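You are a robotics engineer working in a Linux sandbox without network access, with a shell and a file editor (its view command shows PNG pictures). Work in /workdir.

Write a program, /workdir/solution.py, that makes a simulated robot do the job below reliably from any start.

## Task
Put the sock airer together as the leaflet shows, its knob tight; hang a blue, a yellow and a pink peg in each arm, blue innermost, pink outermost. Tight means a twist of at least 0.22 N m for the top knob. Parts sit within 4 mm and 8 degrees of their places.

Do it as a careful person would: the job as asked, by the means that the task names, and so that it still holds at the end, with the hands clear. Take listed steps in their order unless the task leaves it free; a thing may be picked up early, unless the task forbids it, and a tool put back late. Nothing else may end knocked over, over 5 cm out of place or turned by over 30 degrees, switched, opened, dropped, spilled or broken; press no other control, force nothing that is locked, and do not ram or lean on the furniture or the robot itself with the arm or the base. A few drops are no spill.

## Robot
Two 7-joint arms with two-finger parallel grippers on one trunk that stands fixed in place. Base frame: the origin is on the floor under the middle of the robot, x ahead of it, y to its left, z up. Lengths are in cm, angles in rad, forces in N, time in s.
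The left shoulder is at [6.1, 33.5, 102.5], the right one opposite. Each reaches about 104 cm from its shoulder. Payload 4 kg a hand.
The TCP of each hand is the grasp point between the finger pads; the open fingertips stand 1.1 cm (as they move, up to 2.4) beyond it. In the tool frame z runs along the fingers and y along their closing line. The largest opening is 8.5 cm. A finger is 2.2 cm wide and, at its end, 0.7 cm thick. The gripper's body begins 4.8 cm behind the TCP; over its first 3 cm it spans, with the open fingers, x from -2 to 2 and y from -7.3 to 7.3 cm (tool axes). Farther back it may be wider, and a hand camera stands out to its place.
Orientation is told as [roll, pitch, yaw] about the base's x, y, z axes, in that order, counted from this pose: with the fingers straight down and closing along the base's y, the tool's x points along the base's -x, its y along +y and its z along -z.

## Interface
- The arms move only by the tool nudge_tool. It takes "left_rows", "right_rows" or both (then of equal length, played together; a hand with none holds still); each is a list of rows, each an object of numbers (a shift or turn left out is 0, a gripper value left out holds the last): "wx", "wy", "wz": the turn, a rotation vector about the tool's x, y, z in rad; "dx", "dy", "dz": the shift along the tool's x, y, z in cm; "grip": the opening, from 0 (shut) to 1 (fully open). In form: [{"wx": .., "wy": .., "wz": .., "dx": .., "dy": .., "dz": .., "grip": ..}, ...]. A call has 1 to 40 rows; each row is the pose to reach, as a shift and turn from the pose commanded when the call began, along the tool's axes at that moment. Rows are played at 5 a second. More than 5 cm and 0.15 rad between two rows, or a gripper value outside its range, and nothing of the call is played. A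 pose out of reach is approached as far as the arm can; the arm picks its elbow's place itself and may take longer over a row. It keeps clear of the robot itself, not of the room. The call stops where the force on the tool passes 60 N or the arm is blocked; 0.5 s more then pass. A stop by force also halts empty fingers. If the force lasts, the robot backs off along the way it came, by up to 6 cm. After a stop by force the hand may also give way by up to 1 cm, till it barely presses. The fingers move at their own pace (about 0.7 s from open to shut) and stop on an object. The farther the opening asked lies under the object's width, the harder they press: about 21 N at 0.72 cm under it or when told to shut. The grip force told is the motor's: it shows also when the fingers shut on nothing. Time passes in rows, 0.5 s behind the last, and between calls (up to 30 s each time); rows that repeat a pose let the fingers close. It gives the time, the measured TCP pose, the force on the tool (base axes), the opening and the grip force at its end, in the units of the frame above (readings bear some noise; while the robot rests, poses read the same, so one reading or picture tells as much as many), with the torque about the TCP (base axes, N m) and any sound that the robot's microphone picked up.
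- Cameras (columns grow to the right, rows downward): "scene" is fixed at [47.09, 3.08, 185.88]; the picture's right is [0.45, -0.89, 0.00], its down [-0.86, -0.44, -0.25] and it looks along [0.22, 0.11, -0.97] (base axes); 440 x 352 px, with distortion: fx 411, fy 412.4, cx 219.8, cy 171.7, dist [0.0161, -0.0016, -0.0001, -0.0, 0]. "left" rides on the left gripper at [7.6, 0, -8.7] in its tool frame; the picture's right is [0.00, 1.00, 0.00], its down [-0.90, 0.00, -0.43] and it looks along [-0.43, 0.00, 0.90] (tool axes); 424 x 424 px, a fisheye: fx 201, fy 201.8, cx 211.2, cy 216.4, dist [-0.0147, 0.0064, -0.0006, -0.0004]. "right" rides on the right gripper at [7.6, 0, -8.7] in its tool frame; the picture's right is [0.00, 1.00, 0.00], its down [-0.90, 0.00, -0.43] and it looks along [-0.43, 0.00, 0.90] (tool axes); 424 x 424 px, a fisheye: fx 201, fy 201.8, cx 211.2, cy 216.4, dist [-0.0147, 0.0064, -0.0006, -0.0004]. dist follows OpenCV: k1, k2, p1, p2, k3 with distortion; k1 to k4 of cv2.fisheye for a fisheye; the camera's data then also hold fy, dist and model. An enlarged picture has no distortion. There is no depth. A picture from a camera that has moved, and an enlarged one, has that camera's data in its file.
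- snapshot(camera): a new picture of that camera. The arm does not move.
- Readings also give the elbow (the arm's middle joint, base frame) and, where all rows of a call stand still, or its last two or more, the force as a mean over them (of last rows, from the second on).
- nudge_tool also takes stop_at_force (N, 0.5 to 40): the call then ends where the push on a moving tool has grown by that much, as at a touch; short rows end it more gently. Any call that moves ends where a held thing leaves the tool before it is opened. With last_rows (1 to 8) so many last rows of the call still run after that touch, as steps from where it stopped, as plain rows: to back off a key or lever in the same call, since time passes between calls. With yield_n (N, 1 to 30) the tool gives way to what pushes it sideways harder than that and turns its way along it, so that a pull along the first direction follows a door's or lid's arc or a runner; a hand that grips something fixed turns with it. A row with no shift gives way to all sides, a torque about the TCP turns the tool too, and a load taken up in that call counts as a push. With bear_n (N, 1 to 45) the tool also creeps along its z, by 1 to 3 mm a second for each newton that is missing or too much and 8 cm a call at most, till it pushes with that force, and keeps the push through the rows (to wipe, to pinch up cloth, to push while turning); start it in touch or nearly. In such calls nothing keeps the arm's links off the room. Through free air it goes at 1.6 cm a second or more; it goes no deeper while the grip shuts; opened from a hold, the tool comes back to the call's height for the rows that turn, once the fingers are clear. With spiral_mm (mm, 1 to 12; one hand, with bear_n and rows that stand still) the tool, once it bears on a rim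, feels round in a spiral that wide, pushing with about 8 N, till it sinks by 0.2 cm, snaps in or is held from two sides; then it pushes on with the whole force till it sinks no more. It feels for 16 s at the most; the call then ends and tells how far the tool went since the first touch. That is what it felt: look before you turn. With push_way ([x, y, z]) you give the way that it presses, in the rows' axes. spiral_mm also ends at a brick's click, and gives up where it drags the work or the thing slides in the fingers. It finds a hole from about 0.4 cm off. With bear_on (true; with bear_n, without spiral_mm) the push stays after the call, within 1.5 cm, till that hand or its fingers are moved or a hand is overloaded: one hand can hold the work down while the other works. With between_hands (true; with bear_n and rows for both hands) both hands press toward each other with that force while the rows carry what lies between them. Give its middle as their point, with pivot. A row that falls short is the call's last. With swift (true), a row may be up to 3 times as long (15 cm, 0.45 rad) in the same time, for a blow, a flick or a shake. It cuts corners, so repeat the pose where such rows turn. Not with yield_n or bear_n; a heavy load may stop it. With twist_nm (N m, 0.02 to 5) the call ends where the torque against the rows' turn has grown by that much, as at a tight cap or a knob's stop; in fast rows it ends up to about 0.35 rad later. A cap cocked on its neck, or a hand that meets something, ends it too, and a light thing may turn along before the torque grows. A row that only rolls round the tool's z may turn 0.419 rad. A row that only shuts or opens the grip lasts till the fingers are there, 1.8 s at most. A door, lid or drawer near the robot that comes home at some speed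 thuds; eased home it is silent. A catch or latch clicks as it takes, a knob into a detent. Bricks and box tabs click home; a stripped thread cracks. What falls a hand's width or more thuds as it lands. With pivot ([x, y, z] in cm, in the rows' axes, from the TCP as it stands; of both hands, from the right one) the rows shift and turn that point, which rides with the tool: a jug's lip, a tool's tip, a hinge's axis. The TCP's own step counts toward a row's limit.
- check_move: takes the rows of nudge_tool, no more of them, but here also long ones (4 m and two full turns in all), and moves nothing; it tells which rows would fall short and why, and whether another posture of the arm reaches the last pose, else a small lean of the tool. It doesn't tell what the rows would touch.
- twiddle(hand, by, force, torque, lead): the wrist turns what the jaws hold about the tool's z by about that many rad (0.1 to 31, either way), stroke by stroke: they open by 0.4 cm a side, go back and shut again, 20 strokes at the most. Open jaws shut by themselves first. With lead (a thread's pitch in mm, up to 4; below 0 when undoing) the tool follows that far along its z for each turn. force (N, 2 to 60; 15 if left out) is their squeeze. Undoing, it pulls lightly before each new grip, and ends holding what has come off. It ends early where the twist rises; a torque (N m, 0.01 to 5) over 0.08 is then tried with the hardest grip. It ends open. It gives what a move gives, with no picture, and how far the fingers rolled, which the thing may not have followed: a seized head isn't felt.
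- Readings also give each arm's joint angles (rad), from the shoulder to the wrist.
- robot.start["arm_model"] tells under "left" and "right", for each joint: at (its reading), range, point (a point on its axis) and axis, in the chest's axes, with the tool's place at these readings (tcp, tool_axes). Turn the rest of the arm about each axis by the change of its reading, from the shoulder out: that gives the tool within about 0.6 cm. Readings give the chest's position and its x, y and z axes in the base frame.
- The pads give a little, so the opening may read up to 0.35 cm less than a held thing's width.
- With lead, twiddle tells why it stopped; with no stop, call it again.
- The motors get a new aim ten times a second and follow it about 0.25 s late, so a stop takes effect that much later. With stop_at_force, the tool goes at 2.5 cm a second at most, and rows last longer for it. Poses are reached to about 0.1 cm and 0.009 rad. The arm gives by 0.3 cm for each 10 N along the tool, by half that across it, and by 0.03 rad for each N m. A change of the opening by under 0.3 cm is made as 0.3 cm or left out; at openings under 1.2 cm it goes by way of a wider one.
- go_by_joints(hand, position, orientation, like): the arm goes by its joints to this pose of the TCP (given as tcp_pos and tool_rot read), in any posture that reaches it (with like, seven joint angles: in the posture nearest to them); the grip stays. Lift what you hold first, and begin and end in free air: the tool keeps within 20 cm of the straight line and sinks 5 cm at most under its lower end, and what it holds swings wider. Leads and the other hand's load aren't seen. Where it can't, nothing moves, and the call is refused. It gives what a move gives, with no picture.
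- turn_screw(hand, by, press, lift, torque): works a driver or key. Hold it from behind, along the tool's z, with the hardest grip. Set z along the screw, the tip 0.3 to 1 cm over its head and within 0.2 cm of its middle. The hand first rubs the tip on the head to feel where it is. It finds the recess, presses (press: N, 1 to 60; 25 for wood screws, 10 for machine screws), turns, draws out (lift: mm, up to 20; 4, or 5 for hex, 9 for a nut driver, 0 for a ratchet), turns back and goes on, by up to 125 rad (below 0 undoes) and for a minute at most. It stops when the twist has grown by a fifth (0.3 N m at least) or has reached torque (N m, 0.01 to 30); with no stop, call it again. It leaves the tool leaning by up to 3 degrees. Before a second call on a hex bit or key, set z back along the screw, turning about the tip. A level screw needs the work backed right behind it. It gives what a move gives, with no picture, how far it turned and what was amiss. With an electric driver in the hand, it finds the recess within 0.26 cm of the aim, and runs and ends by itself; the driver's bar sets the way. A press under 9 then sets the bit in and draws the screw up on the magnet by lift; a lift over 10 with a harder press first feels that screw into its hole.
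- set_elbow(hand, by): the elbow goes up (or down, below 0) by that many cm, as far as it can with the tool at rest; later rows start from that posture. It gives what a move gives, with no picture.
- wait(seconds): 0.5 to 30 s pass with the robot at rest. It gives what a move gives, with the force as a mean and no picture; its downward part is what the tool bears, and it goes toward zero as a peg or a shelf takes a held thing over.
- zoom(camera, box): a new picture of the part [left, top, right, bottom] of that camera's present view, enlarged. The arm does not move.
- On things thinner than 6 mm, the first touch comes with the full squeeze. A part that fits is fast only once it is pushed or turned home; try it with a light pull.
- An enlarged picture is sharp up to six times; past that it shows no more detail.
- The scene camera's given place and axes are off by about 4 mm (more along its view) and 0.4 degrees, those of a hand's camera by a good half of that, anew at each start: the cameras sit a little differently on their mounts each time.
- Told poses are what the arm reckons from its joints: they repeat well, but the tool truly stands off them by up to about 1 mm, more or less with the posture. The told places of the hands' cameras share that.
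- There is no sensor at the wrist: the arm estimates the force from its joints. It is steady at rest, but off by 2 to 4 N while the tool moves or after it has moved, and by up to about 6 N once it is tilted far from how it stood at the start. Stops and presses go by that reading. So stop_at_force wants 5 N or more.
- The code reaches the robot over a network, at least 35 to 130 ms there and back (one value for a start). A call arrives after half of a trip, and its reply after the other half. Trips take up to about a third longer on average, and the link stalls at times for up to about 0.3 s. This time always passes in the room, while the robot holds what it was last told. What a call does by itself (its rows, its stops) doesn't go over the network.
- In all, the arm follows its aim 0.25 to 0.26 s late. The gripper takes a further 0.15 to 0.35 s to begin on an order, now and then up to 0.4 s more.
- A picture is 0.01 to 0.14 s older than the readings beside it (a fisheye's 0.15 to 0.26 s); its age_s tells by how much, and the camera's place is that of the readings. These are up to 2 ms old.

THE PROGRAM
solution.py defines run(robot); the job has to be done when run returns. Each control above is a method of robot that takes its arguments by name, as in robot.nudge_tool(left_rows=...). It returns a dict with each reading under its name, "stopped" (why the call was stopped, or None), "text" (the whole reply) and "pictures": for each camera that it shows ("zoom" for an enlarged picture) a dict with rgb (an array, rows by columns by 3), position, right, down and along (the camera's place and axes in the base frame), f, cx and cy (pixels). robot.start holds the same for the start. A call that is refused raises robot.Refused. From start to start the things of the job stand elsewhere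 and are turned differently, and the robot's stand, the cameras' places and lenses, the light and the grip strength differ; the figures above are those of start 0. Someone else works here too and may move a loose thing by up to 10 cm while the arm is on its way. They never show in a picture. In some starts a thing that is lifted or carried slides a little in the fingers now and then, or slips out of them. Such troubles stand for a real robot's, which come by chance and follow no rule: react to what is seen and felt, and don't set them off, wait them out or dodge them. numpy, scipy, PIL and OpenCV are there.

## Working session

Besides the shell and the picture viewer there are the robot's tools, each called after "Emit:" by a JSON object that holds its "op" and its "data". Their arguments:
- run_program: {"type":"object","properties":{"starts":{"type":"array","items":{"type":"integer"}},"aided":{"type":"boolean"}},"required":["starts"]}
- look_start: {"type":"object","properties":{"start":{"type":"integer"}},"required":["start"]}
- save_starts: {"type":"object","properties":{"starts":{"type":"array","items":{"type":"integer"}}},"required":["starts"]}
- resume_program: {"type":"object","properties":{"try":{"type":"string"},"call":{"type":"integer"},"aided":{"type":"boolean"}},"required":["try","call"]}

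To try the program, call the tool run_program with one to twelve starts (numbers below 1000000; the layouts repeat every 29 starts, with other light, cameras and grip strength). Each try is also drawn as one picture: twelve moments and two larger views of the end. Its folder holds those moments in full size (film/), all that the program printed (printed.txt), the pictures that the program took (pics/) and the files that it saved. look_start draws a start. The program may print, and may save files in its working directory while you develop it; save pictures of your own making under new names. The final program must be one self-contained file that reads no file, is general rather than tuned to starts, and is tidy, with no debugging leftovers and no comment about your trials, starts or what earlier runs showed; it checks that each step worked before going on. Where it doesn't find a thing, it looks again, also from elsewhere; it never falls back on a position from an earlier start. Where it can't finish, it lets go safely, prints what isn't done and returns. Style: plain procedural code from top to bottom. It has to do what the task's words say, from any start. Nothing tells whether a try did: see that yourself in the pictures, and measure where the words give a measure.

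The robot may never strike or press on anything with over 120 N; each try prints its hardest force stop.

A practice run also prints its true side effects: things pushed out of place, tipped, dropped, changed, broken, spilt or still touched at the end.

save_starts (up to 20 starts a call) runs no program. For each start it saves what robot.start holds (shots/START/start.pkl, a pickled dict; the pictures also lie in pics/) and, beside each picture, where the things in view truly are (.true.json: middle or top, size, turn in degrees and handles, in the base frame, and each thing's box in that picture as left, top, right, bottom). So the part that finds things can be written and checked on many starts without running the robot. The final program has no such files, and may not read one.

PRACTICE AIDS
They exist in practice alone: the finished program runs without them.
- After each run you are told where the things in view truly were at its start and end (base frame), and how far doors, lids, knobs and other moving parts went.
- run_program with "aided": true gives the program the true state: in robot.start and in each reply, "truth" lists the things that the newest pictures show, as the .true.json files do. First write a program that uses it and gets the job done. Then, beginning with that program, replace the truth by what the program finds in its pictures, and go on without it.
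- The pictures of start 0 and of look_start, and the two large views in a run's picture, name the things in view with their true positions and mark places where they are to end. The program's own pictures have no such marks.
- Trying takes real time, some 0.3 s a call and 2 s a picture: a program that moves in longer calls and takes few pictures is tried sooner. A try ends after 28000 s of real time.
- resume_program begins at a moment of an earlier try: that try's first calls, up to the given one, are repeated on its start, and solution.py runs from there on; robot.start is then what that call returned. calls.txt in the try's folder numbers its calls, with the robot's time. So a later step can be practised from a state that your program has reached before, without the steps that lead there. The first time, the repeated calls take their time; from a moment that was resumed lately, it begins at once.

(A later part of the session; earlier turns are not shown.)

```bash
cd /workdir; cat src/50_plan.py; cat dev/hooks.py dev/build.py
```

```text
# ---------------------------------------------------------------- choosing grasps

FINGER_ROOM = 0.9
HOVER = pose((0, 0, -6))
CAMERA = np.array([7.6, 0, -8.7, 1])
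HANDOVER_COST, PUT_DOWN_COST = 4.0, 25.0
# How many like positions a part has in its seat, and how far above the seat it first meets its host.
SYMMETRY = {"foot": 1, "post": 4, "hub": 4, "arm": 1, "knob": 12, "peg": 2}
ENTRY = {"foot": 0.0, "post": 3.0, "hub": 4.4, "arm": 2.0, "knob": 1.4, "peg": 4.6}


def fan(site, closing, inward, width, depths, most_lean, cost=0.0, room=FINGER_ROOM):
    """Grasps that lean about the closing line; the fingers pass the site by depth in the inward direction."""
    grasps = []
    for lean, depth, side in itertools.product(np.arange(-most_lean, most_lean + 1, 15) * DEG, depths, (1, -1)):
        along = turn(lean * closing) @ inward
        tip = site + inward * (depth - 0.45 - 0.65 * abs(np.sin(lean))) + 0.45 * along
        rotation = np.c_[side * np.cross(closing, along), side * closing, along]
        grasps.append((pose(tip - fingertip(width) * along, rotation), width, width + room, cost))
    return grasps


def skewed(site, closing, inward, width, depth, most_lean, skews):
    """Fans that are rolled or yawed off the faces by pairs of angles; the part turns to fit as the fingers shut."""
    fans = []
    for (roll, yaw), side in itertools.product(skews, (1, -1)):
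        skew = turn(side * roll * np.cross(closing, inward)) @ turn(side * yaw * inward)
        fans.append(fan(site, skew @ closing, skew @ inward, width, [depth], most_lean,
                        1.5 + 4 * (roll + abs(yaw)), 1.1 + roll + 2 * abs(yaw)))
    return fans


def grasp_list(kind):
    sideways = [(X, Y), (X, -Y), (Y, X), (Y, -X)]
    if kind == "foot":
        fans = [fan(3.7 * Z, closing, -Z, 3.2, [1.2], 45) for closing in (X, Y)]
    elif kind == "post":
        fans = [fan(12.5 * Z, closing, -Z, 1.6, [1.3], 30) for closing in (X, Y)]
        fans += [fan(z * Z, *way, 1.6, [0.65, 1.3], 60) for way in sideways for z in (3, 7.5, 11.5)]
        for way, z in itertools.product(sideways, (2, 11.5)):
            fans += skewed(z * Z, *way, 1.6, 0.4, 45, [(0.3, 0), (0, 0.3), (0, 0.6), (0.3, 0.6), (0.3, -0.6)])
    elif kind == "hub":
        fans = [fan(aside * np.cross(closing, Z), closing, inward, 5.6, [0.2, 0.8], 60, abs(aside))
                for closing in (X, Y) for inward in (Z, -Z) for aside in (-1.6, 0, 1.6)]
        fans += [fan(0 * Z, *way, 5.6, [-0.8], 30, 1.0) for way in sideways]
        for closing, inward in itertools.product((X, Y), (Z, -Z)):
            fans += skewed(0 * Z, closing, inward, 5.6, 0.3, 60, [(0.15, 0), (0, 0.3), (0.15, 0.4), (0.15, -0.4)])
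    elif kind == "knob":
        fans = [fan(0.8 * Z, turn(Z * angle * DEG) @ X, inward, 4.05, [0.55], 75)
                for angle in range(15, 180, 30) for inward in (Z, -Z)]
        fans += [fan(1.1 * Z, Z, turn(Z * angle * DEG) @ X, 2.2, [0.7], 0, 1.0) for angle in range(0, 360, 15)]
    elif kind == "peg":
        fans = [fan(-0.7 * Z, Y, -Z, 1.4, [0.45], 60), fan(-0.7 * Z, X, -Z, 2.0, [0.15, 0.45], 60, 0.5)]
        for closing, inward in sideways:
            fans.append(fan(-0.6 * Z, closing, inward, closing @ (2.0, 1.4, 0), [0.5], 60, 0.7))
            shank = closing @ (1.4, 0.9, 0)
            fans.append(fan(-4.4 * Z, closing, inward, shank, [0.35, 0.6], 60, 0.5))
            fans.append(fan(-3 * Z, Z, inward, 6.0, [0.35], 60, 2.0, 1.2))
            fans += skewed(-3 * Z, Z, inward, 6.0, 0.3, 67.5, [(0, 0.2), (0, 0.45)])
            fans += skewed(-5.3 * Z, closing, inward, shank, 0.3, 67.5, [(0.2, 0), (0, 0.25), (0, 0.55)])
            fans += skewed(-2.7 * Z, closing, inward, shank, 0.2, 45, [(0.2, 0), (0.4, 0), (0, 0.35)])
    else:
        fans = [fan(x * X, Y, inward, 2.2, [0.25, 0.6, 1.1], 75)
                for x in (-5.2, -4.4, -3.4, 0, 3.4, 5.6) for inward in (Z, -Z)]
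        fans += [fan(x * X, Y, inward, 2.2, [0.2, 0.5], 30, 0.7, 0.5) for x in range(-6, 7) for inward in (Z, -Z)]
        fans += [fan(x * X, Z, inward, 0.8, [-0.2, 0.3, 0.9], 60) for x in (-3.9, 0, 3.4, 6) for inward in (Y, -Y)]
        fans += [fan(TENON * X - 1.5 * Z, *way, 1.0, [0.45], 45, 1.0) for way in sideways + [(X, Z), (Y, Z)]]
        for skew, x, side in itertools.product((-0.6, -0.3, 0.3, 0.6), (-5.8, -4.6, 0, 5.6), (1, -1)):
            _, across, up = turn(X * skew).T
            fans.append(fan(x * X, across, side * up, 2.2, [0.6], 30, 6 * abs(skew), 1.1))
            fans.append(fan(x * X, up, side * across, 0.8, [0.4], 30, 6 * abs(skew), 1.8))
            fans.append(fan(x * X, turn(Z * skew) @ Y, side * Z, 2.2, [0.25], 45, 8 * abs(skew), 1 + 3 * abs(skew)))
    return sum(fans, [])


def grasp_table(kind, grasps):
    """The grasps as arrays, with the hand's boxes in the part's frame and costs for holding and for seating."""
    poses, widths, openings, costs = map(np.array, zip(*grasps))
    solids = SHAPES[kind]["solids"]
    hands = np.array([placed(where, hand_solids(opening, width)) for where, width, opening, _ in grasps])
    pad = np.array([(x, 0, -z) for x in np.linspace(-0.95, 0.95, 8) for z in np.arange(0.05, 3, 0.1)])
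    points = np.array([apply(where, pad + fingertip(width) * Z) for where, width in zip(poses, widths)])
    local = np.einsum("bak,gpbk->gpba", solids[:, 6:].reshape(-1, 3, 3), points[:, :, None] - solids[:, :3])
    contact = 6.6 * (np.abs(local) < solids[:, 3:6]).all(3).any(2).mean(1)
    palm = gaps(hands[:, 8], solids, 1.0)
    holding = np.where(palm > 0.2, costs + (1.1 / (contact + 0.1)) ** 2, np.inf)

    lean = np.arccos(np.clip(-poses[:, 2, 2], -1, 1))
    spot = TENON * X * (kind == "arm")
    lever = length((points[:, 95] - spot)[:, :2])
    camera = (poses @ CAMERA)[:, :2] - spot[:2]
    # The camera should see the end that goes in; an arm's tenon shows from its own side only.
    blindness = np.clip(1 + camera[:, 0] / 6, 0, 1) * 2 if kind == "arm" else np.clip(1 - length(camera) / 7.5, 0, 1)
    seating = (lean / (55 * DEG)) ** 2 + (lever / 2.5) ** 2 + (1.8 if kind == "peg" else 1.2) * blindness
    by_the_shank = (kind == "peg") & (points[:, 95, 2] < -2)
    return {"poses": poses, "widths": widths, "openings": openings, "hands": hands, "holding": holding,
            "seating": np.where((lean < 80 * DEG) & ~by_the_shank, seating, np.inf)}


def obstacles(*subjects):
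    """The table, the leaflet and all things but the subjects, as boxes."""
    known = [thing for thing in things("loose", "fitted", "missing", "fixed") if thing not in subjects]
    return np.concatenate([TABLE_TOP, state["leaflet"], solids_of(known)])


def bench_frame():
    """Midway between the two racks, with x along them and y away from the robot."""
    first, second = (thing["pose"] for thing in state["things"] if thing["kind"] == "board")
    return blend(first, second, 0.5)


def exposure(poses):
    """How likely a part that slips out of the fingers at these poses is to go over the table's edge."""
    places = apply(inverse(bench_frame()), poses[..., :3, 3])
    return np.clip(1 - (places[..., 1] + 6) / (4 + 0.5 * np.abs(places[..., 2])), 0, 1) ** 2


def crowding(hands, solids):
    """A cost for how near each of several sets of the hand's boxes comes to the solids."""
    margins = np.array([0, 0, 0.1, 0.15] * 2 + [0.5] * 6)
    room = gaps(hands.reshape(-1, 15), solids, 1.3).reshape(-1, len(margins)) - margins
    costs = (0.7 * np.exp(-np.maximum(room, 0) / 0.09) + 0.2 * np.maximum(0.8 - room, 0) + 8 * np.maximum(-room, 0))
    return np.where(room.min(1, initial=1) > -0.45, costs.sum(1), np.inf)


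def stance_costs(table, where, solids, base, rise):
    """For each hand and grasp, the cost of holding a part there, and of coming and going."""
    poses = where @ table["poses"]
    costs = np.array([base + strain(hand, poses) + 0.2 * strain(hand, shifted(poses, Z * rise))
                      + 0.1 * strain(hand, poses @ pose(-3 * Z)) for hand in HANDS])
    open_ones = np.isfinite(costs).any(0)
    costs[:, open_ones] += crowding(table["hands"][open_ones], placed(inverse(where), solids))
    return costs


def failures(poses):
    """A cost for tool poses near those that have been tried in vain."""
    return 4.0 * sum(np.abs((poses - one) * (2, 2, 2, 1)).max((-1, -2)) < 1 for one in state["tried"])


def picking_costs(part, solids=None):
    table, solids = state["grasps"][part["kind"]], obstacles(part) if solids is None else solids
    poses = part["pose"] @ table["poses"]
    lean = np.arccos(np.clip(-poses[:, 2, 2], -1, 1))
    base = table["holding"] + failures(poses) + (lean / (70 * DEG)) ** 2
    if not part["standing"]:
        base += 3 * hidden((poses @ CAMERA)[:, :3], apply(part["pose"], SHAPES[part["kind"]]["middle"]), solids)
    return stance_costs(table, part["pose"], solids, np.where(lean < 85 * DEG, base, np.inf), 3)


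def like_poses(kind, where):
    return [where @ spin(2 * np.pi * k / SYMMETRY[kind]) for k in range(SYMMETRY[kind])]


def seating_costs(part, where, table):
    """For each like position in the seat, each hand and each grasp, the cost of putting the part in."""
    return np.array([stance_costs(table, one, obstacles(part), table["seating"], ENTRY[part["kind"]] + 1.5)
                     for one in like_poses(part["kind"], where)])


def meeting_poses(kind):
    """Poses over the table in which a part might pass from hand to hand."""
    spots = apply(bench_frame(), [(x, 12, 0) for x in range(-36, 37, 12)])
    spots = sorted(spots, key=lambda spot: max(length(spot - SHOULDER[hand]) for hand in HANDS))[:3]
    turns = Rotation.random(250, random_state=0).as_matrix()
    return np.array([pose(spot + Z * height - rotation @ SHAPES[kind]["middle"], rotation)
                     for spot in spots for height in (20, 30) for rotation in turns])


def meeting_strain(hand, meetings, grasp):
    """The strain of holding the part at each meeting, with the wrist on its own side and well up."""
    poses = meetings @ grasp
    wrists = wrist_of(hand, poses) + SHOULDER[hand]
    aside = SIDE[hand] * np.cross(unit(meetings[:, :3, 3] * (1, 1, 0)), wrists)[:, 2]
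    cost = strain(hand, poses) + 0.2 * strain(hand, poses @ HOVER) + 0.3 * (1 + poses[:, 2, 2]) ** 2
    return np.where((aside > 8) & (wrists[:, 2] > 88), cost + failures(poses) + 0.01 * (poses[:, 2, 3] - 90), np.inf)


def best_handover(part, giver, table, before, after):
    """The cheapest way to pass a part on: its cost, the giver's and taker's grasps, and the meeting pose.

    before holds the costs so far for the giver's grasps in table, after those to come for the taker's.
    """
    taking, meetings, solids = state["grasps"][part["kind"]], meeting_poses(part["kind"]), obstacles(part)
    after = after + taking["holding"] + HANDOVER_COST
    takers = np.argsort(after)[:min(np.isfinite(after).sum(), 120)]
    strains = np.array([meeting_strain(OTHER[giver], meetings, grasp) for grasp in taking["poses"][takers]])
    best = np.inf, None, None, None
    for given in np.argsort(before):
        if before[given] + after.min() + 0.5 >= best[0]:
            break
        costs = before[given] + after[takers] + crowding(taking["hands"][takers], grown(table["hands"][given], 0.6))
        fitting = np.nonzero(costs < best[0])[0]
        costs = costs[fitting, None] + strains[fitting] + meeting_strain(giver, meetings, table["poses"][given])
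        for row, meeting in zip(*np.unravel_index(np.argsort(costs, None)[:200], costs.shape)):
            if costs[row, meeting] >= best[0]:
                break
            taken = takers[fitting[row]]
            if clearance(placed(meetings[meeting], np.r_[table["hands"][given], taking["hands"][taken]]), solids) > 3:
                best = costs[row, meeting], given, taken, meetings[meeting]
    return best


def passing_costs(part, giver, after):
    """For a spread of the giver's grasps, the rough cost of passing the part on and having it seated."""
    table = state["grasps"][part["kind"]]
    takers = np.argsort(after + table["holding"])[:25]
    costs = np.full(len(table["poses"]), np.inf)
    firm = np.nonzero(table["holding"] < 1.5)[0]
    for given in np.random.default_rng(0).permutation(firm)[:250]:
        nearness = crowding(table["hands"][takers], grown(table["hands"][given], 0.8))
        costs[given] = HANDOVER_COST + 1.5 + np.min((after + table["holding"])[takers] + nearness)
    return costs


def best_way(part, where, table, before):
    """How to get a part into its seat from grasps with these costs so far.

    It goes straight into one of its like positions, or to a meeting with the other hand, or else is put down first.
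    """
    totals = before + seating_costs(part, where, table)
    position, side, grasp = np.unravel_index(totals.argmin(), totals.shape)
    best = {"cost": totals.min(), "hand": HANDS[side], "grasp": grasp, "position": position, "meeting": None}
    if part["kind"] == "foot" or best["cost"] <= before.min() + HANDOVER_COST + 1.5:
        return best
    if best["cost"] > before.min() + PUT_DOWN_COST:
        side, grasp = np.unravel_index(before.argmin(), before.shape)
        best.update(cost=before.min() + PUT_DOWN_COST, hand=HANDS[side], grasp=grasp, position=None)
    after = seating_costs(part, where, state["grasps"][part["kind"]]).min(0)
    for passes, (side, hand) in itertools.product((1, 2), enumerate(HANDS)):
        if before[side].min() + passes * (HANDOVER_COST + 1) + after[(side + passes) % 2].min() < best["cost"]:
            onward = after[1 - side] if passes == 1 else passing_costs(part, OTHER[hand], after[side])
            cost, grasp, taken, meeting = best_handover(part, hand, table, before[side], onward)
            if cost < best["cost"]:
                best.update(cost=cost, hand=hand, grasp=grasp, position=None, meeting=meeting, taken=taken)
    return best


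def cheapest_pairing(costs):
    """The least sum of costs[..., part, seat] that gives each part a seat, and the seats in that order."""
    parts, seats = costs.shape[-2:]
    orders = np.array(list(itertools.permutations(range(seats), parts)))
    sums = costs[..., np.arange(parts), orders].sum(-1)
    return sums.min(-1), orders[sums.argmin(-1)]


def pair_costs(picking, seating):
    """The cost for each part and seat; where no one grasp serves both, that of a handover."""
    straight = (picking[:, None] + seating[..., None, :, :, :]).min((-1, -2))
    passed = picking.min((1, 2))[:, None] + seating.min((-1, -2))[..., None, :] + HANDOVER_COST + 2
    return np.minimum(np.minimum(straight, passed), 99)


def next_pair(parts, seats):
    """Shares like parts out among their seats, and gives the pair that gains least by waiting."""
    kind, homes = parts[0]["kind"], [seat_pose(seat) for seat in seats]
    seating = np.array([seating_costs(parts[0], home, state["grasps"][kind]).min(0) for home in homes])
    in_the_end = np.r_[obstacles(*parts), placed(homes, SHAPES[kind]["solids"])]
    now, later = (pair_costs(np.array([picking_costs(part, solids) for part in parts]), seating)
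                  for solids in (None, in_the_end))
    order = cheapest_pairing(now)[1]
    first = (now - 0.8 * later)[np.arange(len(parts)), order].argmin()
    return parts[first], seats[order[first]]


def building_site(foot):
    """A free place for the foot, well on the table, from which the hands reach the knob and all slots best."""
    table, solids = state["grasps"]["peg"], obstacles(foot)[1:]
    picking = np.array([picking_costs(peg) for peg in things("loose", "missing") if peg["colour"] == "pink"])
    upright = np.nonzero(np.isfinite(table["seating"]) & (table["widths"] == 1.4) & (table["holding"] < 0.7))[0]
    slots = np.array([like_poses("peg", spin(k * np.pi / 2) @ pose((13.2, 0, 20.1))) for k in range(4)])
    on_arms = np.array([[spin(k * np.pi / 2) @ facing((2.8, 0, 23), np.pi, lean * DEG) for lean in (-30, 0, 30)]
                        for k in range(4)])
    sites = [(-0.5, foot["pose"])]
    for x, y in itertools.product(range(-8, 9, 2), range(3, 16, 2)):
        spot = bench_frame() @ pose((x, y, TABLE - BOARD))
        path = steps(foot["pose"], pose(spot[:3, 3], foot["pose"][:3, :3]), 2)
        room = clearance(placed(path, SHAPES["foot"]["solids"]), solids)
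        if room > 0.7:
            sites += [(0.5 / room, spot @ spin(yaw * DEG)) for yaw in range(0, 90, 15)]

    def cost(site):
        extra, where = site
        aside = apply(inverse(bench_frame()), where[:3, 3])[0]
        poses = shifted((where @ slots)[:, :, None] @ table["poses"][upright], 6 * Z)
        seating = np.stack([strain(hand, poses).min(1) + table["seating"][upright] for hand in HANDS], 1)
        top = where[:3, 3] + 25 * Z
        turning = min(strain(hand, facing(top, heading_of(hand, top))) for hand in HANDS)
        pegging = cheapest_pairing(pair_costs(picking[..., upright], seating))[0]
        arming = np.min([strain(hand, where @ on_arms) for hand in HANDS], (0, 2), initial=6).sum()
        return extra + min(turning, 50) + 0.4 * pegging + 0.25 * arming + (aside / 6) ** 2 + 7 * exposure(poses).mean()

    return min(sites, key=cost)[1]


def seat_pose(seat):
    return seat["host"]["part"]["pose"] @ seat["offset"]


def list_seats():
    """The leaflet's steps: each seat names the part that it takes, and lies at an offset on an earlier one."""
    def seat(name, host, offset):
        height = host["height"] + offset[2, 3] if host else TABLE
        return {"name": name, "host": host, "offset": offset, "height": height, "part": None, "done": False}

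    foot = seat("foot", None, None)
    post = seat("post", foot, pose(2.2 * Z))
    hub = seat("hub", post, pose(14.6 * Z))
    arms = [seat("arm", hub, spin(k * np.pi / 2) @ pose((8, 0, 1.5))) for k in range(4)]
    pegs = [seat(f"{colour} peg", arm, pose((x, 0, 1.8))) for colour, x in SLOTS.items() for arm in arms]
    return [foot, post, hub, *arms, seat("knob", hub, pose(1.9 * Z)), *pegs]




# ======================= development hooks
import pickle as _pk, time as _tm, traceback as _tb, base64 as _b64, zlib as _zl
np.set_printoptions(precision=2, suppress=True, linewidth=250)
_D = {'calls': 0, 'truth': [], 'n': 0, 'views': [], 't0': _tm.time(), 'states': [], 'match': None}
_logf = open('log.txt', 'w')
def _log(*a):
    _logf.write('%4d %6.0f ' % (_D['calls'], state.get('reading', {}).get('clock', 0)) + ' '.join(str(x) for x in a) + '\n'); _logf.flush()
def _wrap(name):
    def deco(f):
        g = globals()[name]
        globals()[name] = lambda *a, **k: f(g, *a, **k)
    return deco
_print = print
def print(*a):
    _log('PRINT', *a); _print(*a)
@_wrap('call')
def _(g, name, **k):
    try: r = g(name, **k)
    except Exception as e:
        _D['calls'] += 1; _log('REFUSED', name, e); raise
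    _D['calls'] += 1
    if name == 'zoom': _D.setdefault('zooms', []).append(r['pictures']['zoom'])
    if name == 'zoom' and r.get('truth'): _D['truth'] = r['truth']
    h = k.get('hand') or ('left' if 'left_rows' in k else 'right')
    if r.get('stopped') or r.get('heard') or name in ('twiddle', 'go_by_joints') or 'twist_nm' in k:
        _log('  !', name, h, r.get('stopped'), r.get('heard'), r.get('fingers rolled', ''), r.get(h + '_tcp_pos'), 'F', r.get(h + '_force'), 'M', r.get(h + '_wrist_torque'))
    return r
_CEN = {'arm': (0, 0, -1), 'peg': (0, 0, -3), 'post': (0, 0, 8.95), 'foot': (0, 0, 2.6)}
def _err(t, W=None):
    W = t['pose'] if W is None else W
    m = apply(W, _CEN.get(t['kind'], (0, 0, 0))); tilt = np.arccos(np.clip(W[2, 2], -1, 1)) / DEG; yaw = np.arctan2(W[1, 0], W[0, 0]) / DEG
    s = '%s#%d %s y%.1f t%.1f' % (t['name'], t['number'], m, yaw, tilt)
    c = [u for u in _D['truth'] if t['kind'] in u['name'] and (t['kind'] != 'peg' or t['colour'] in u['name'])]
    if c:
        u = min(c, key=lambda u: length(u['centre'] - m))
        if length(u['centre'] - m) < 3: s += ' ERR %s y%.0f t%.0f' % (m - u['centre'], (yaw - u['yaw'] + 45) % 90 - 45, tilt - u['tilt'])
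    return s
@_wrap('locate')
def _(g, model, guesses, view, *a, **k):
    m = g(model, guesses, view, *a, **k); _D['match'] = model, m, view, guesses, a[1:]; return m
def _overlay(view, items):
    im = (255 * (np.clip(view['rgb'], 0, 255) / 255.) ** .8).astype('u1')
    for model, W in items:
        for u in visible_edges(model, W, view)[1]: cv2.circle(im, tuple(np.round(u * 16).astype(int).tolist()), 12, (255, 0, 0), -1, cv2.LINE_AA, 4)
    return im
def _keep(tag, t):
    if not _D['match']: return
    model, m, view, guesses, args = _D['match']; _D['match'] = None; _D['n'] += 1
    _log('  v%d' % _D['n'], tag, view['camera'], 'q%.2f e%.1f' % (m.share, m.evidence), _err(t, t['pose'] if tag == 'loose' else m.pose))
    _D['views'].append({'n': _D['n'], 'tag': tag, 'kind': t['kind'], 'colour': t['colour'], 'model': next((k for k, v in SHAPES.items() if v is model), None), 'match': tuple(m), 'guesses': guesses, 'args': args, 'truth': _D['truth'],
        'tool': tool(view['camera']), 'view': {**{k: v for k, v in view.items() if k not in ('rgb', 'chroma')}, 'jpg': cv2.imencode('.jpg', np.clip(view['rgb'] * .9, 0, 255).astype('u1'), [1, 97, cv2.IMWRITE_JPEG_SAMPLING_FACTOR, cv2.IMWRITE_JPEG_SAMPLING_FACTOR_444])[1]}})
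def _measured(name, tag, pick):
    @_wrap(name)
    def _(g, *a):
        t = pick(*a)
        try: r = g(*a)
        finally: _keep(tag, t)
        if tag == 'seated': _log('  rise %.2f' % r)
        return r
_measured('measure_loose', 'loose', lambda h, p: p)
_measured('measure_host', 'host', lambda h, s: s['host']['part'])
_measured('height_in_seat', 'seated', lambda h, p, s: p)
@_wrap('measure_load')
def _(g, h, p, *aa, **k):
    L = state['load'][holder_of(p)]; a = L['hold']; r = g(h, p, *aa, **k); _keep('load', p)
    d = pose(-1.5 * Z) @ L['hold'] @ inverse(a) @ pose(1.5 * Z); _log('     moved in hand', d[:3, 3], turn_vector(d[:3, :3]) / DEG, 'op', reading(h, 'opening')); return r
@_wrap('measure_tenon')
def _(g, h, p):
    a = p['pose']; _D['match'] = None; g(h, p)
    if _D['match']: _keep('tenon', p); _log('     rolled by %.1f' % (turn_vector((inverse(a) @ p['pose'])[:3, :3])[0] / DEG))
@_wrap('align')
def _(g, view, *a):
    r = g(view, *a); c = state['correction'][view['camera']]; _log('  ALIGN', view['camera'], '%.2f' % r, c[:3, 3], turn_vector(c[:3, :3]) / DEG); return r
@_wrap('look')
def _(g, *a):
    _D['zooms'] = []; v = g(*a)
    if _MAXSTEPS < 10: _D.setdefault('looks', []).append({'args': a, 'zooms': _D['zooms'], 'state': _frozen(), 'truth': _D['truth']})
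    return v
@_wrap('tamp')
def _(g, *a):
    r = g(*a); _log('  TAMP %.2f' % r); return r
@_wrap('survey')
def _(g, view, *a):
    t = _tm.process_time(); r = g(view, *a); _D['n'] += 1
    _log('survey s%d' % _D['n'], view['camera'], 'cpu %.0f' % (_tm.process_time() - t), 'missing', [t['name'] for t in things('missing')])
    im = _overlay(dict(view, blockers=NO_BOXES), [(SHAPES[t['kind']], t['pose']) for t in things('loose', 'fitted')])
    cv2.imwrite('s%d.jpg' % _D['n'], im[..., ::-1], [1, 85])
    if things('missing'): _pk.dump(({**view, 'chroma': None, 'rgb': np.clip(view['rgb'], 0, 255).astype('u1')}, _frozen()), open('s%d.pkl' % _D['n'], 'wb'))
    return r
@_wrap('best_way')
def _(g, p, where, table, before):
    w = g(p, where, table, before); G = table['poses'][w['grasp']]
    _log('way', p['name'], w['hand'], 'cost %.1f' % w['cost'], 'HANDOVER' * (w['meeting'] is not None), 'g%d' % w['grasp'], 'at', G[:3, 3], 'z', G[:3, 2], 'y', G[:3, 1], 'hold %.1f' % table['holding'][w['grasp']]); return w
@_wrap('route')
def _(g, h, goal, heights):
    t = _tm.process_time(); r = g(h, goal, heights); path = sum(r, []); o = OTHER[h]
    room = gaps(placed(path, body_of(h)), np.r_[obstacles(), limbs(o)[:2], placed(tool(o), body_of(o))], 2.5).reshape(len(path), -1).min(1)
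    if room.min() < min(1.2, room[0] - .1, room[-1] - .1) or room.min() < 0 or len(heights) == 1 or not np.isfinite(strain(h, np.array(path)).max()):
        _log('  route', h, 'n', [len(x) for x in r], 'room %.1f (%.1f %.1f)' % (room.min(), room[0], room[-1]), 'strain', [round(float(strain(h, np.array(x)).max()), 1) for x in r], 'cpu %.1f' % (_tm.process_time() - t))
    return r
@_wrap('follow')
def _(g, h, path, **k):
    r = g(h, path, **k)
    if not r and not k: _log('  SHORT', h, path[-1][:3, 3], tool(h)[:3, 3], 'angle %.2f' % apart(path[-1], tool(h))[1], reading(h, 'joint angles'), np.array(posture(h, tool(h))), state['reading']['text'][:200].replace('\n', ' '))
    return r
@_wrap('press')
def _(g, h, goal, *a):
    r = g(h, goal, *a); L = state['load'][h]
    if L or not r: _log('  press', r, 'left', tool(h)[:3, 3] - goal[:3, 3], 'F', reading(h, 'force'), 'off seat %s' % (L['part']['pose'][:3, 3] - seat_pose(L['part']['seat'])[:3, 3]) if L and L['part'].get('seat') and L['part']['seat']['host']['part'] else '')
    return r
@_wrap('is_contorted')
def _(g, h):
    r = g(h)
    if r: _log('  CONTORTED', h, reading(h, 'joint angles'), plain_joints(h, tool(h)))
    return r
_rng = np.random.default_rng()
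class _Dropped(Exception): pass
@_wrap('do_step')
def _(g, seats):
    try: g(seats)
    except _Dropped: pass
@_wrap('build')
def _(g):
    g()
    while _DROP and undone() and 'peg' in undone()[0]['name']:
        name = undone()[0]['name']; print('GIVEUP', name)
        for s in undone():
            if s['name'] == name: s['done'] = True
        for t in missing(name): t['status'] = 'gone'
        g()
@_wrap('push_in')
def _(g, p, seat, position, misses):
    if p['kind'] != 'peg' and _rng.random() > .3: p['dropped'] = True
    if p['kind'] in _DROP and not p.get('dropped') and not misses:
        p['dropped'] = True; h = holder_of(p)
        goal = shifted(like_poses(p['kind'], seat_pose(seat))[position], (ENTRY[p['kind']] + 1.3) * Z + _rng.normal(size=3) * (1.5, 1.5, 0)) @ inverse(state['load'][h]['hold'])
        path = sum(route(h, goal, HEIGHTS), []); ok = [i for i in range(1, len(path)) if exposure(path[i]) < .2]
        if ok and not is_contorted(h):
            i = ok[min(int(_rng.uniform(0, 1.25) * len(ok)), len(ok) - 1)]
            a, b = thinned(path[:i + 1]), thinned(path[i:] + path[-1:])[:3]
            follow(h, a[:-12]); a = a[-12:]; rows = rows_for(h, a + b + b[-1:] * 2); rows[h + '_rows'][max(len(a) - 2, 0)]['grip'] = min(float(reading(h, 'opening') + 1) / 8.5, 1)
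            call('nudge_tool', **rows); state['aim'][h] = tool(h); _log('DROP', p['name'], 'bench', apply(inverse(bench_frame()), path[i][:3, 3]))
            state['load'][h] = None; lose(p); look_around(p['name'], 1); raise _Dropped()
    return g(p, seat, position, misses)
def _frozen():
    return _pk.dumps({k: v for k, v in state.items() if k not in ('robot', 'grasps', 'lens', 'first view')})
@_wrap('do_step')
def _(g, seats):
    _log('STEP', len(_D['states']), seats[0]['name'], len(seats), 'real %.0f cpu %.0f' % (_tm.time() - _D['t0'], _tm.process_time()))
    _D['states'].append((_D['calls'], _frozen()))
    if len(_D['states']) > _MAXSTEPS: raise KeyboardInterrupt
    return g(seats)
@_wrap('get_ready')
def _(g, *a):
    if not _RESUME:
        g(*a)
        if 'first view' in state: v = state['first view']; _pk.dump({**v, 'chroma': None, 'rgb': np.clip(v['rgb'], 0, 255).astype('u1')}, open('first.pkl', 'wb'))
        return
    r = state['reading']; state.update(_pk.loads(_zl.decompress(_b64.b64decode(_RESUME)))); call('wait', seconds=.5)
@_wrap('wake')
def _(g, robot):
    if _RESUME and 'left_tcp_pos' not in robot.start: robot.start.update({k: v for k, v in robot.wait(seconds=.5).items() if k != 'pictures'})
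    g(robot)
@_wrap('run')
def _(g, robot):
    try: g(robot)
    except KeyboardInterrupt: print('cut short')
    except Exception: print(_tb.format_exc()[-400:])
    _log('END real %.0f cpu %.0f' % (_tm.time() - _D['t0'], _tm.process_time()))
    if 'looks' in _D: _pk.dump({'looks': _D['looks'], 'lens': state['lens']}, open('looks.pkl', 'wb'))
    _pk.dump({'views': _D['views'], 'states': _D['states']}, open('z.pkl', 'wb'))
"""build.py final | dev [maxsteps] [run step]"""
import os,sys,glob,pickle,zlib,base64
src=''.join(open(f).read() for f in sorted(glob.glob('/workdir/src/[0-9]*.py')))
if sys.argv[1]=='dev':
    res=''
    if len(sys.argv)>3:
        c,s=pickle.load(open(f'/workdir/runs/{sys.argv[3]}/z.pkl','rb'))['states'][int(sys.argv[4])]; print('call',c); res=base64.b64encode(zlib.compress(s)).decode()
    src+=open('/workdir/dev/hooks.py').read()+f'_MAXSTEPS={sys.argv[2] if len(sys.argv)>2 else 60}\n_RESUME={res!r}\n_DROP={os.environ.get("DROP","")!r}\n'
compile(src,'s','exec'); open('/workdir/solution.py','w').write(src)
```

```bash
cd /workdir; grep -n "STEP 2[1-9]" runs/037_start140/log.txt; dev/lg 037_start140 915 1100 200 | head -120
```

```text
479: 801   1470 STEP 21 pink peg 2 real 2844 cpu 313
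503: 834   1521 STEP 22 pink peg 1 real 2926 cpu 318
540: 915   1624 STEP 23 pink peg 1 real 3114 cpu 335
551: 960   1678 STEP 24 pink peg 1 real 3203 cpu 349
562:1005   1734 STEP 25 pink peg 1 real 3313 cpu 368
567:1040   1774 STEP 26 pink peg 1 real 3381 cpu 389
576:1103   1867 STEP 27 pink peg 1 real 3515 cpu 431
584:1155   1937 STEP 28 pink peg 1 real 3618 cpu 459
593:1217   2018 STEP 29 pink peg 1 real 3748 cpu 505
 915 1624 survey s227 scene cpu 10 missing []
 915 1624 STEP 23 pink peg 1 real 3114 cpu 335
 919 1645 v228 host left q0.71 e17.6 arm#18 [69.7 13.75 89.31] y-3.5 t0.0 ERR [-0.1 0.25 0.01] y-1 t0
 920 1645 v229 host left q0.74 e18.9 arm#18 [69.64 13.75 89.3] y-3.5 t0.1 ERR [-0.16 0.25 0.] y-1 t0
 921 1645 v230 seated left q0.47 e1.7 pink peg#16 [74.89 13.43 89.41] y-5.2 t0.3 ERR [-0.11 0.33 -0.19] y-2 t-7
 921 1645 rise 0.32
 926 1657 press None left [0.25 -0.01 1.63] F [-4.3 0.7 3.4] 
 929 1666 press None left [0.44 -0.04 2.05] F [-4.2 1.8 4.] 
 930 1668 TAMP 0.39
 930 1668 PRINT Trying again: the pink peg is not in its place.
 960 1678 survey s231 scene cpu 11 missing []
 960 1678 STEP 24 pink peg 1 real 3203 cpu 349
 966 1703 v232 host left q0.72 e16.5 arm#18 [69.66 13.73 89.31] y-3.6 t0.0 ERR [-0.14 0.23 0.01] y0 t0
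 967 1703 v233 host left q0.72 e18.0 arm#18 [69.67 13.72 89.31] y-3.7 t0.0 ERR [-0.13 0.22 0.01] y0 t0
 968 1703 v234 seated left q0.48 e1.7 pink peg#16 [74.89 13.4 89.4] y-5.8 t0.5 ERR [-0.11 0.3 -0.2] y-3 t-6
 968 1703 rise 0.30
 973 1715 press None left [0.25 -0.06 1.61] F [-3.9 1.6 3.1] 
 976 1724 press None left [0.29 -0.03 2.05] F [-5. -0.4 4.3] 
 977 1726 TAMP 0.39
 977 1726 PRINT Trying again: the pink peg is not in its place.
1005 1734 survey s235 scene cpu 15 missing []
1005 1734 STEP 25 pink peg 1 real 3313 cpu 368
1005 1734 way pink peg left cost 2.0 g7 at [-0.51 0. 1.36] z [0.26 0. -0.97] y [-0. -1. -0.] hold 0.3
1010 1762 v236 loose left q0.41 e0.6 pink peg#16 [73.85 13.16 93.86] y2.2 t17.0
1010 1762 PRINT Trying again: the pink peg is not where it was.
1040 1774 survey s237 scene cpu 16 missing []
1040 1774 STEP 26 pink peg 1 real 3381 cpu 389
1040 1774 way pink peg right cost 4.0 g14 at [1.38 0. 1.14] z [-0.71 0. -0.71] y [0. 1. 0.] hold 0.5
1046 1804 v238 loose right q0.22 e-1.2 pink peg#16 [72.74 12.69 93.7] y178.6 t0.0
1046 1804 PRINT Trying again: the pink peg is not where it was.
1074 1815 survey s239 scene cpu 15 missing ['pink peg']
1082 1839 survey s240 left cpu 3 missing ['pink peg']
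1089 1847 survey s241 left cpu 1 missing ['pink peg']
1096 1852 survey s242 left cpu 11 missing ['pink peg']
```

```bash
cd /workdir; cat src/40_survey.py
```

```text
# ---------------------------------------------------------------- finding the things

# The ways in which each kind of thing can lie, as turns from upright.
RESTS = {"board": [0 * X], "foot": [0 * X], "post": [angle * DEG * X for angle in (90, 80, 100, 0)],
         "hub": [0 * X, 90 * DEG * X], "arm": [k * 45 * DEG * X for k in range(8)], "knob": [0 * X, 90 * DEG * X],
         "peg": [90 * DEG * X, 90 * DEG * Y, 0 * X]}
FLAT = (10, 10, 0.01, 0.001, 0.001, 0.5)
TUMBLED = (10, 10, 1.0, 0.3, 0.3, 0.5)
UNROLLED = (1, 1, 1, 0.002, 0.2, 0.2)
STANDING = (1, 1, 0.03, 0.01, 0.01, 0.05)
LEANING = (1, 1, 0.2, 0.15, 0.15, 0.1)
SEEN, CLEARLY_SEEN = 0.38, 0.55
TABLE_TOP = boxes((-100, 200, -200, 200, TABLE - 50, TABLE))


def things(*statuses, kind=None):
    return [thing for thing in state["things"] if thing["status"] in statuses and kind in (None, thing["kind"])]


def add_thing(kind, colour, where=np.eye(4), status="missing"):
    name = f"{colour} peg" if kind == "peg" else kind
    state["things"].append({"number": len(state["things"]), "name": name, "kind": kind, "colour": colour,
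                            "pose": where, "status": status, "standing": kind in ("peg", "post"),
                            "host": None, "misses": 0})


def layers_for(thing, view):
    """The view tinted for a thing; the post, and whatever is held, take on the colours round them."""
    if thing["kind"] == "peg":
        return tinted(view, thing["colour"], 0.08 if thing["status"] == "held" else 0.02)
    if thing["kind"] == "post" or thing["status"] == "held":
        return tinted(view, "any")
    return tinted(view, thing["colour"], {"knob": 0.2, "arm": 0.08}.get(thing["kind"], 0.02))


def solids_of(group, key="solids"):
    return np.concatenate([NO_BOXES] + [placed(thing["pose"], SHAPES[thing["kind"]][key]) for thing in group])


def limbs(hand):
    """Boxes round one of the robot's arms and its gripper."""
    joints = [SHOULDER[hand], reading(hand, "elbow"), SHOULDER[hand] + wrist_of(hand, tool(hand))]
    links = [placed(pose(a, turn(turn_onto(Z, unit(b - a)))), boxes((-5, 5, -5, 5, -5, length(b - a) + 5)))
             for a, b in zip(joints, joints[1:])]
    return np.concatenate(links + [placed(tool(hand), hand_solids(reading(hand, "opening")))])


def present_but(*subjects):
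    return [thing for thing in things("loose", "fitted", "held") if thing not in subjects]


def screened(view, *subjects):
    """The view, knowing of all that may hide the subjects in it."""
    robot = [placed(tool(hand), finger_screens(reading(hand, "opening"))) if hand == view["camera"] else limbs(hand)
             for hand in HANDS]
    view["blockers"] = np.concatenate([TABLE_TOP, solids_of(present_but(*subjects), "core")] + robot)
    return view


def blank_view(eye, blockers):
    """A view without a picture, wide enough for anything, to tell what an eye would see."""
    return {"pose": eye, "f": 1.0, "centre": np.full(2, 50.0), "rgb": np.zeros((100, 100)), "blockers": blockers}


def in_sight(thing, view):
    """The share of a thing's edges that nothing hides in the view."""
    shown, total = (len(visible_edges(SHAPES[thing["kind"]], thing["pose"], one)[0])
                    for one in (screened(view, thing), blank_view(view["pose"], NO_BOXES)))
    return shown / max(total, 1)


def lowest(kind, where):
    return corners(placed(where, SHAPES[kind]["solids"]))[..., 2].min()


def laid(kind, where, view, ground):
    """The pose, shifted along the line of sight until the thing's lowest point is at that height."""
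    sight = apply(where, SHAPES[kind]["middle"]) - view["pose"][:3, 3]
    return shifted(where, sight * (ground - lowest(kind, where)) / sight[2])


def supported(kind, where, view):
    """The poses near this one, along the line of sight, in which the thing lies on top of something."""
    solids, tops = SHAPES[kind]["solids"], corners(view["blockers"])[..., 2].max(1).round(2)
    poses = {top: laid(kind, where, view, top + 0.04) for top in set(tops) if abs(top - lowest(kind, where)) < 4}
    return [one for top, one in poses.items()
            if clearance(placed(one, solids), view["blockers"][tops == top]) < 0.1
            and clearance(placed(one, solids), view["blockers"][tops < top + 2]) > -0.6] or [where]


def levelled(kind, where):
    """The pose, turned about the thing's middle until it lies on a face; an arm is only rolled, a peg's tip sinks."""
    up = unit(where[2, :3] * (kind != "arm", 1, 1))
    face = np.sign(up) * (np.arange(3) == np.abs(up).argmax())
    middle = pose(SHAPES[kind]["middle"])
    return where @ middle @ pose(rotation=turn(turn_onto(face + 0.065 * Z * (kind == "peg"), up))) @ inverse(middle)


def turned_right(match, view, layers):
    """Of the four ways in which an arm's bar fills one place, that which the view and its supports bear out."""
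    halves = [np.r_[boxes((-6.8, 0, -1.1, 1.1, -0.4, 0.4)), SHAPES["arm"]["solids"][1:]],
              boxes((-1.2, 6.8, -1.1, 1.1, -0.4, 0.4))]
    doubt = 0.01 * apart(view["pose"], match.pose)[0]

    def merit(way):
        offs = [abs(clearance(placed(way.pose, half), view["blockers"])) for half in halves]
        return way.evidence - sum(max(off - doubt, 0) / doubt for off in offs)

    flips = [pose(rotation=turn(np.pi * axis)) for axis in (0 * X, X, Y, Z)]
    return max((rated(SHAPES["arm"], match.pose @ flip, view, layers) for flip in flips), key=merit)


def grounded(kind, match, view):
    """The match, shifted a little along the line of sight until the thing rests on what is under it."""
    sight = match.pose[:3, 3] - view["pose"][:3, 3]
    poses = [shifted(match.pose, share * sight) for share in np.linspace(0.016, -0.016, 25)]
    free = gaps(placed(poses, SHAPES[kind]["solids"]), view["blockers"], 1).reshape(25, -1).min(1) > 0.02
    return match if free[0] or not free.any() else match._replace(pose=poses[free.argmax()])


def locate_resting(kind, guesses, view, layers, span):
    """Like locate, for a part that lies flat unless the view clearly tells otherwise."""
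    model = SHAPES[kind]
    free = locate(model, guesses, view, layers, span, TUMBLED)
    if kind == "arm":
        free = turned_right(free, view, layers)
        flat = grounded(kind, locate(model, [levelled(kind, free.pose)], view, layers, 0.2, UNROLLED, free.pose), view)
    else:
        flat = locate(model, supported(kind, levelled(kind, free.pose), view), view, layers, 0.3, FLAT)
    sunk = lowest(kind, free.pose) < TABLE - 0.15 - 0.01 * apart(view["pose"], free.pose)[0]
    return flat if sunk or flat.evidence > 0.94 * free.evidence - 0.4 else grounded(kind, free, view)


def locate_lying(kind, guesses, view, layers, span):
    """Like locate, for any loose thing. A board's two ribs look alike, and so do a knob's sides but for its hole."""
    if kind == "board":
        rough = locate(SHAPES[kind], guesses, view, layers, span, FLAT).pose
        guesses, span = [rough @ pose(x * X) for x in (0, -7.1, 7.1)], 1.5
    if kind in ("board", "foot"):
        return locate(SHAPES[kind], guesses, view, layers, span, FLAT)
    match = locate_resting(kind, guesses, view, layers, span)
    if kind != "knob" or abs(match.pose[2, 2]) < 0.7:
        return match
    flipped = locate_resting(kind, [match.pose @ pose(2.2 * Z, turn(np.pi * X))], view, layers, 1.0)
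    inverted, upright = sorted([match, flipped], key=lambda one: one.pose[2, 2])
    hole, face = (sample(view["rgb"], project(view, apply(inverted.pose, circle(radius, 0, 12)))[None]).mean(-1)
                  for radius in (0.25, 0.95))
    return inverted if hole.mean() < 0.8 * face.min() else upright


def lying_near(kind, point, view, layers, span):
    """The best match for a thing that shows near a point and lies in any way, be it on top of the airer."""
    model, arms = SHAPES[kind], solids_of(things("fitted", kind="arm"))
    grounds = [TABLE if kind in ("board", "foot") else BOARD]
    if clearance(placed(laid(kind, pose(point - model["middle"]), view, ARMS_TOP), model["solids"]), arms) < 3:
        grounds.append(ARMS_TOP)
    yaws = np.linspace(0, 2 * np.pi, int(7 * model["radius"]), endpoint=False)
    matches = []
    for ground, rests in itertools.product(grounds, [RESTS[kind]] if kind == "arm" else zip(RESTS[kind])):
        rotations = [turn(Z * yaw) @ turn(rest) for rest in rests for yaw in yaws]
        guesses = [laid(kind, pose(point - one @ model["middle"], one), view, ground) for one in rotations]
        matches.append(locate_lying(kind, guesses, view, layers, span))
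    return max(matches, key=lambda match: match.evidence)


def find_again(thing, view, thorough=False):
    """Measures a loose thing near its last place; tells whether it is there."""
    kind, layers, view = thing["kind"], layers_for(thing, view), screened(view, thing)
    middle = apply(thing["pose"], SHAPES[kind]["middle"])
    if thing["standing"]:
        match = locate(SHAPES[kind], [thing["pose"]], view, layers, 1.5, STANDING)
        if match.share < CLEARLY_SEEN and view["camera"] != "scene":
            leaning = locate(SHAPES[kind], [thing["pose"]], view, layers, 1.5, LEANING)
            match = leaning if leaning.share > match.share + 0.12 else match
    else:
        turns = {"arm": RESTS["arm"], "peg": [0 * Z, 90 * DEG * Z]}.get(kind, [0 * Z])
        match = locate_lying(kind, [thing["pose"] @ pose(rotation=turn(one)) for one in turns], view, layers, 1.5)
        if thorough and kind not in ("board", "foot") and (kind != "arm" or match.share < 0.6):
            other = lying_near(kind, middle, view, layers, 2.5)
            match = other if other.evidence > 1.1 * match.evidence + 0.5 else match
    moved = length(apply(match.pose, SHAPES[kind]["middle"]) - middle) > 0.7
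    found = match.share > (CLEARLY_SEEN if moved else SEEN)
    if found:
        thing["pose"] = match.pose
    return found


def blot(view, layers, solids):
    """Takes the colour out of the view where the solids are."""
    mask = np.ones(layers.shape[:2], np.uint8)
    for outline in project(view, corners(solids)):
        cv2.fillConvexPoly(mask, cv2.convexHull(np.clip(outline, -9999, 9999).astype(np.int32)), 0)
    layers[..., 3] *= mask


def patches(layers):
    return cv2.morphologyEx((layers[..., 3] > 0.5).astype(np.uint8), cv2.MORPH_OPEN, np.ones((5, 5), np.uint8))


def clutter(view, colour, leeway):
    """Where the view shows what had that colour from the start, without being one of the parts."""
    first = state["first view"]
    layers = tinted(first, colour, leeway)
    blot(first, layers, grown(solids_of(thing for thing in first["things"] if thing["colour"] == colour), 2.0))
    square = rectangle(5, 5, TABLE, *view["point"][:2])
    warp = cv2.getPerspectiveTransform(*(project(one, square).astype(np.float32) for one in (first, view)))
    return cv2.warpPerspective(cv2.dilate(patches(layers), np.ones((13, 13), np.uint8)), warp, view["rgb"].shape[1::-1])


def blobs(view, mask, kind):
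    """Where on the table patches of colour lie that could be a thing of that kind."""
    eye = view["pose"]
    area = {"board": 600, "foot": 170, "hub": 24, "arm": 18, "knob": 12, "peg": 5, "post": 20}[kind]
    found = []
    for contour in cv2.findContours(mask, cv2.RETR_LIST, cv2.CHAIN_APPROX_SIMPLE)[0]:
        centre, sides, _ = cv2.minAreaRect(contour)
        ray = eye[:3, :3] @ np.r_[(centre - view["centre"]) / view["f"], 1]
        point = eye[:3, 3] + ray * (BOARD + 1 - eye[2, 3]) / min(ray[2], -0.05)
        scale = pixel_scale(view, point)
        if 0.3 < cv2.contourArea(contour) / scale ** 2 / area < 12 and (kind == "board" or on_table(point)):
            found.append((point, np.clip(abs(max(sides) / scale / 2 - SHAPES[kind]["radius"]) + 1.5, 2, 12)))
    return found


def on_table(point):
    places = [apply(inverse(board["pose"]), point) for board in things("loose", kind="board")]
    return any(abs(x) < 36 and -12 < y < 42 for x, y, _ in places)


def seek(group, view, leeway):
    """Looks all over the view for missing things that are alike."""
    kind, colour = group[0]["kind"], group[0]["colour"]
    layers = tinted(view, colour, leeway)
    blot(view, layers, grown(solids_of(t for t in things("loose", "fitted") if t["colour"] == colour), 0.35))
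    fresh = 1 - clutter(view, colour, leeway) if "first view" in state else 1
    for thing in group:
        best = Match(0, SEEN, None)
        for point, span in blobs(view, fresh * patches(layers), kind):
            best = max(best, lying_near(kind, point, screened(view), layers, span), key=lambda match: match.share)
            if best.share > 0.62:
                break
        if best.pose is None:
            return
        thing.update(pose=best.pose, status="loose", standing=False)
        blot(view, layers, grown(solids_of([thing]), 0.35))


def seek_standing(group, view):
    """Looks for pegs in the racks, or for the post in its stand."""
    kind, layers = group[0]["kind"], layers_for(group[0], view)
    places = [board["pose"] @ place for board in things("loose", kind="board") for place in HOLDERS[kind]]
    matches = [locate(SHAPES[kind], [place], screened(view), layers, 0.7, STANDING) for place in places
               if all(apart(place, thing["pose"])[0] > 2 for thing in things("loose", kind=kind))]
    for thing, match in zip(sorted(group, key=lambda one: not one["standing"]), sorted(matches, key=lambda one: -one.share)):
        if match.share > (SEEN if thing["standing"] else CLEARLY_SEEN):
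            thing.update(pose=match.pose, status="loose", standing=True)


def relocate(thing, where):
    """Notes a new pose of a thing; what is fitted on it goes along."""
    for guest in things("fitted"):
        if guest["host"] is thing:
            relocate(guest, where @ inverse(thing["pose"]) @ guest["pose"])
    thing["pose"] = where


def lose(thing):
    """Notes that a thing is gone, with all that was fitted on it."""
    for guest in things("fitted"):
        if guest["host"] is thing:
            lose(guest)
    for seat in state["seats"]:
        if seat["part"] is thing:
            seat.update(part=None, done=False)
    thing.update(status="missing", host=None, pose=np.eye(4), standing=False, misses=0)


def find_airer(view):
    """Measures what is built so far as one body, wherever it may have been pushed."""
    built = things("fitted")
    foot = built[0]["pose"]
    model = joined([(SHAPES[thing["kind"]], inverse(foot) @ thing["pose"]) for thing in built])
    layers = np.maximum(tinted(view, "white"), tinted(view, "mint"))
    for span, yaws in ((1.5, [0]), (12, np.arange(-45, 45, 4) * DEG)):
        match = locate(model, [foot @ spin(yaw) for yaw in yaws], screened(view, *built), layers, span, FLAT)
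        if match.share > SEEN:
            relocate(built[0], match.pose)
            return


def missing(name):
    return [thing for thing in things("missing") if thing["name"] == name]


def survey(view, leeway=0.0):
    """Measures anew the things that the view shows well, and seeks the missing ones in it."""
    if things("fitted") and in_sight(things("fitted")[0], view) > 0.3:
        find_airer(view)
    for thing in things("loose"):
        shown = in_sight(thing, view)
        if shown > 0.4 and not find_again(thing, view, True) and shown > 0.6:
            thing["status"] = "missing"
    for name in dict.fromkeys(thing["name"] for thing in things("missing")):
        if missing(name)[0]["kind"] in HOLDERS:
            seek_standing(missing(name), view)
        if missing(name):
            seek(missing(name), view, leeway)


def find_leaflet(view):
    """Boxes round the leaflet, which leans back from where the bare wood behind the boards ends."""
    depths, wood, parts = np.arange(34, 52, 0.5), tinted(view, "brown", 0.14), grown(solids_of(things("loose")), 0.5)
    spans = []
    for x in range(-45, 45, 9):
        strip = apply(bench_frame(), [(x + aside, y, TABLE - BOARD) for y in depths for aside in range(-2, 12)])
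        bare = (sample(wood, project(view, strip)[None])[0, :, 3] > 0.5) | hidden(strip, view["pose"][:3, 3], parts)
        front = depths[bare.reshape(len(depths), -1).mean(1) < 0.85].min(initial=depths[-1]) - 1
        spans += [(x, x + 9, front, 70, -1, 10), (x, x + 9, front + 3.5, 70, -1, 45)]
    return placed(bench_frame(), boxes(*spans))


def balance(view, values, hue):
    """Sets the camera's colours so that the bulk of those pixel values get that hue."""
    green, blue = np.median(chroma(values), 0)[:2] - hue
    gains = np.exp([green, 0, green - blue]).astype(np.float32)
    state["gains"][view["camera"]] *= gains
    view["rgb"] *= gains
    view.pop("chroma", None)


def balance_by_table(view):
    """A first guess at the colours: the table's wood is the brighter half of the view's middle."""
    middle = slice(int(0.3 * len(view["rgb"])), int(0.7 * len(view["rgb"])))
    values = view["rgb"][middle, middle].reshape(-1, 3)
    balance(view, values[values[:, 1] >= np.median(values[:, 1])], (-0.16, -0.43))


def balance_by_boards(view):
    """Unlike the table, the boards keep their hue in glaring light."""
    grid = [(x, y, 0) for x in range(-11, 12) for y in range(1, 26)]
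    pixels = project(view, np.concatenate([apply(board["pose"], grid) for board in things("loose", kind="board")]))
    hue = (-0.275, -0.65) if view["camera"] == "scene" else (-0.265, -0.595)
    balance(view, sample(view["rgb"], pixels[in_picture(view, pixels)][None])[0], hue)


def align(view, model, where, span, slack, depths=(0,)):
    """Corrects the camera's place by how far a model whose pose is known seems to be off."""
    eye = camera_pose(view["camera"])
    guesses = [shifted(where, depth * eye[:3, 2]) for depth in depths]
    match = locate(model, guesses, view, tinted(view, "any"), span, slack, eye)
    if match.share > SEEN:
        state["correction"][view["camera"]] @= inverse(eye) @ where @ inverse(match.pose) @ eye
        view["pose"] = where @ inverse(match.pose) @ view["pose"]
    return match.share


def list_things():
    state["things"] = []
    for kind, colour, count in (("board", "brown", 2), ("foot", "white", 1), ("post", "white", 1),
                                ("hub", "white", 1), *(("peg", colour, 4) for colour in SLOTS),
                                ("arm", "mint", 4), ("knob", "dark", 1)):
        for _ in range(count):
            add_thing(kind, colour)
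```

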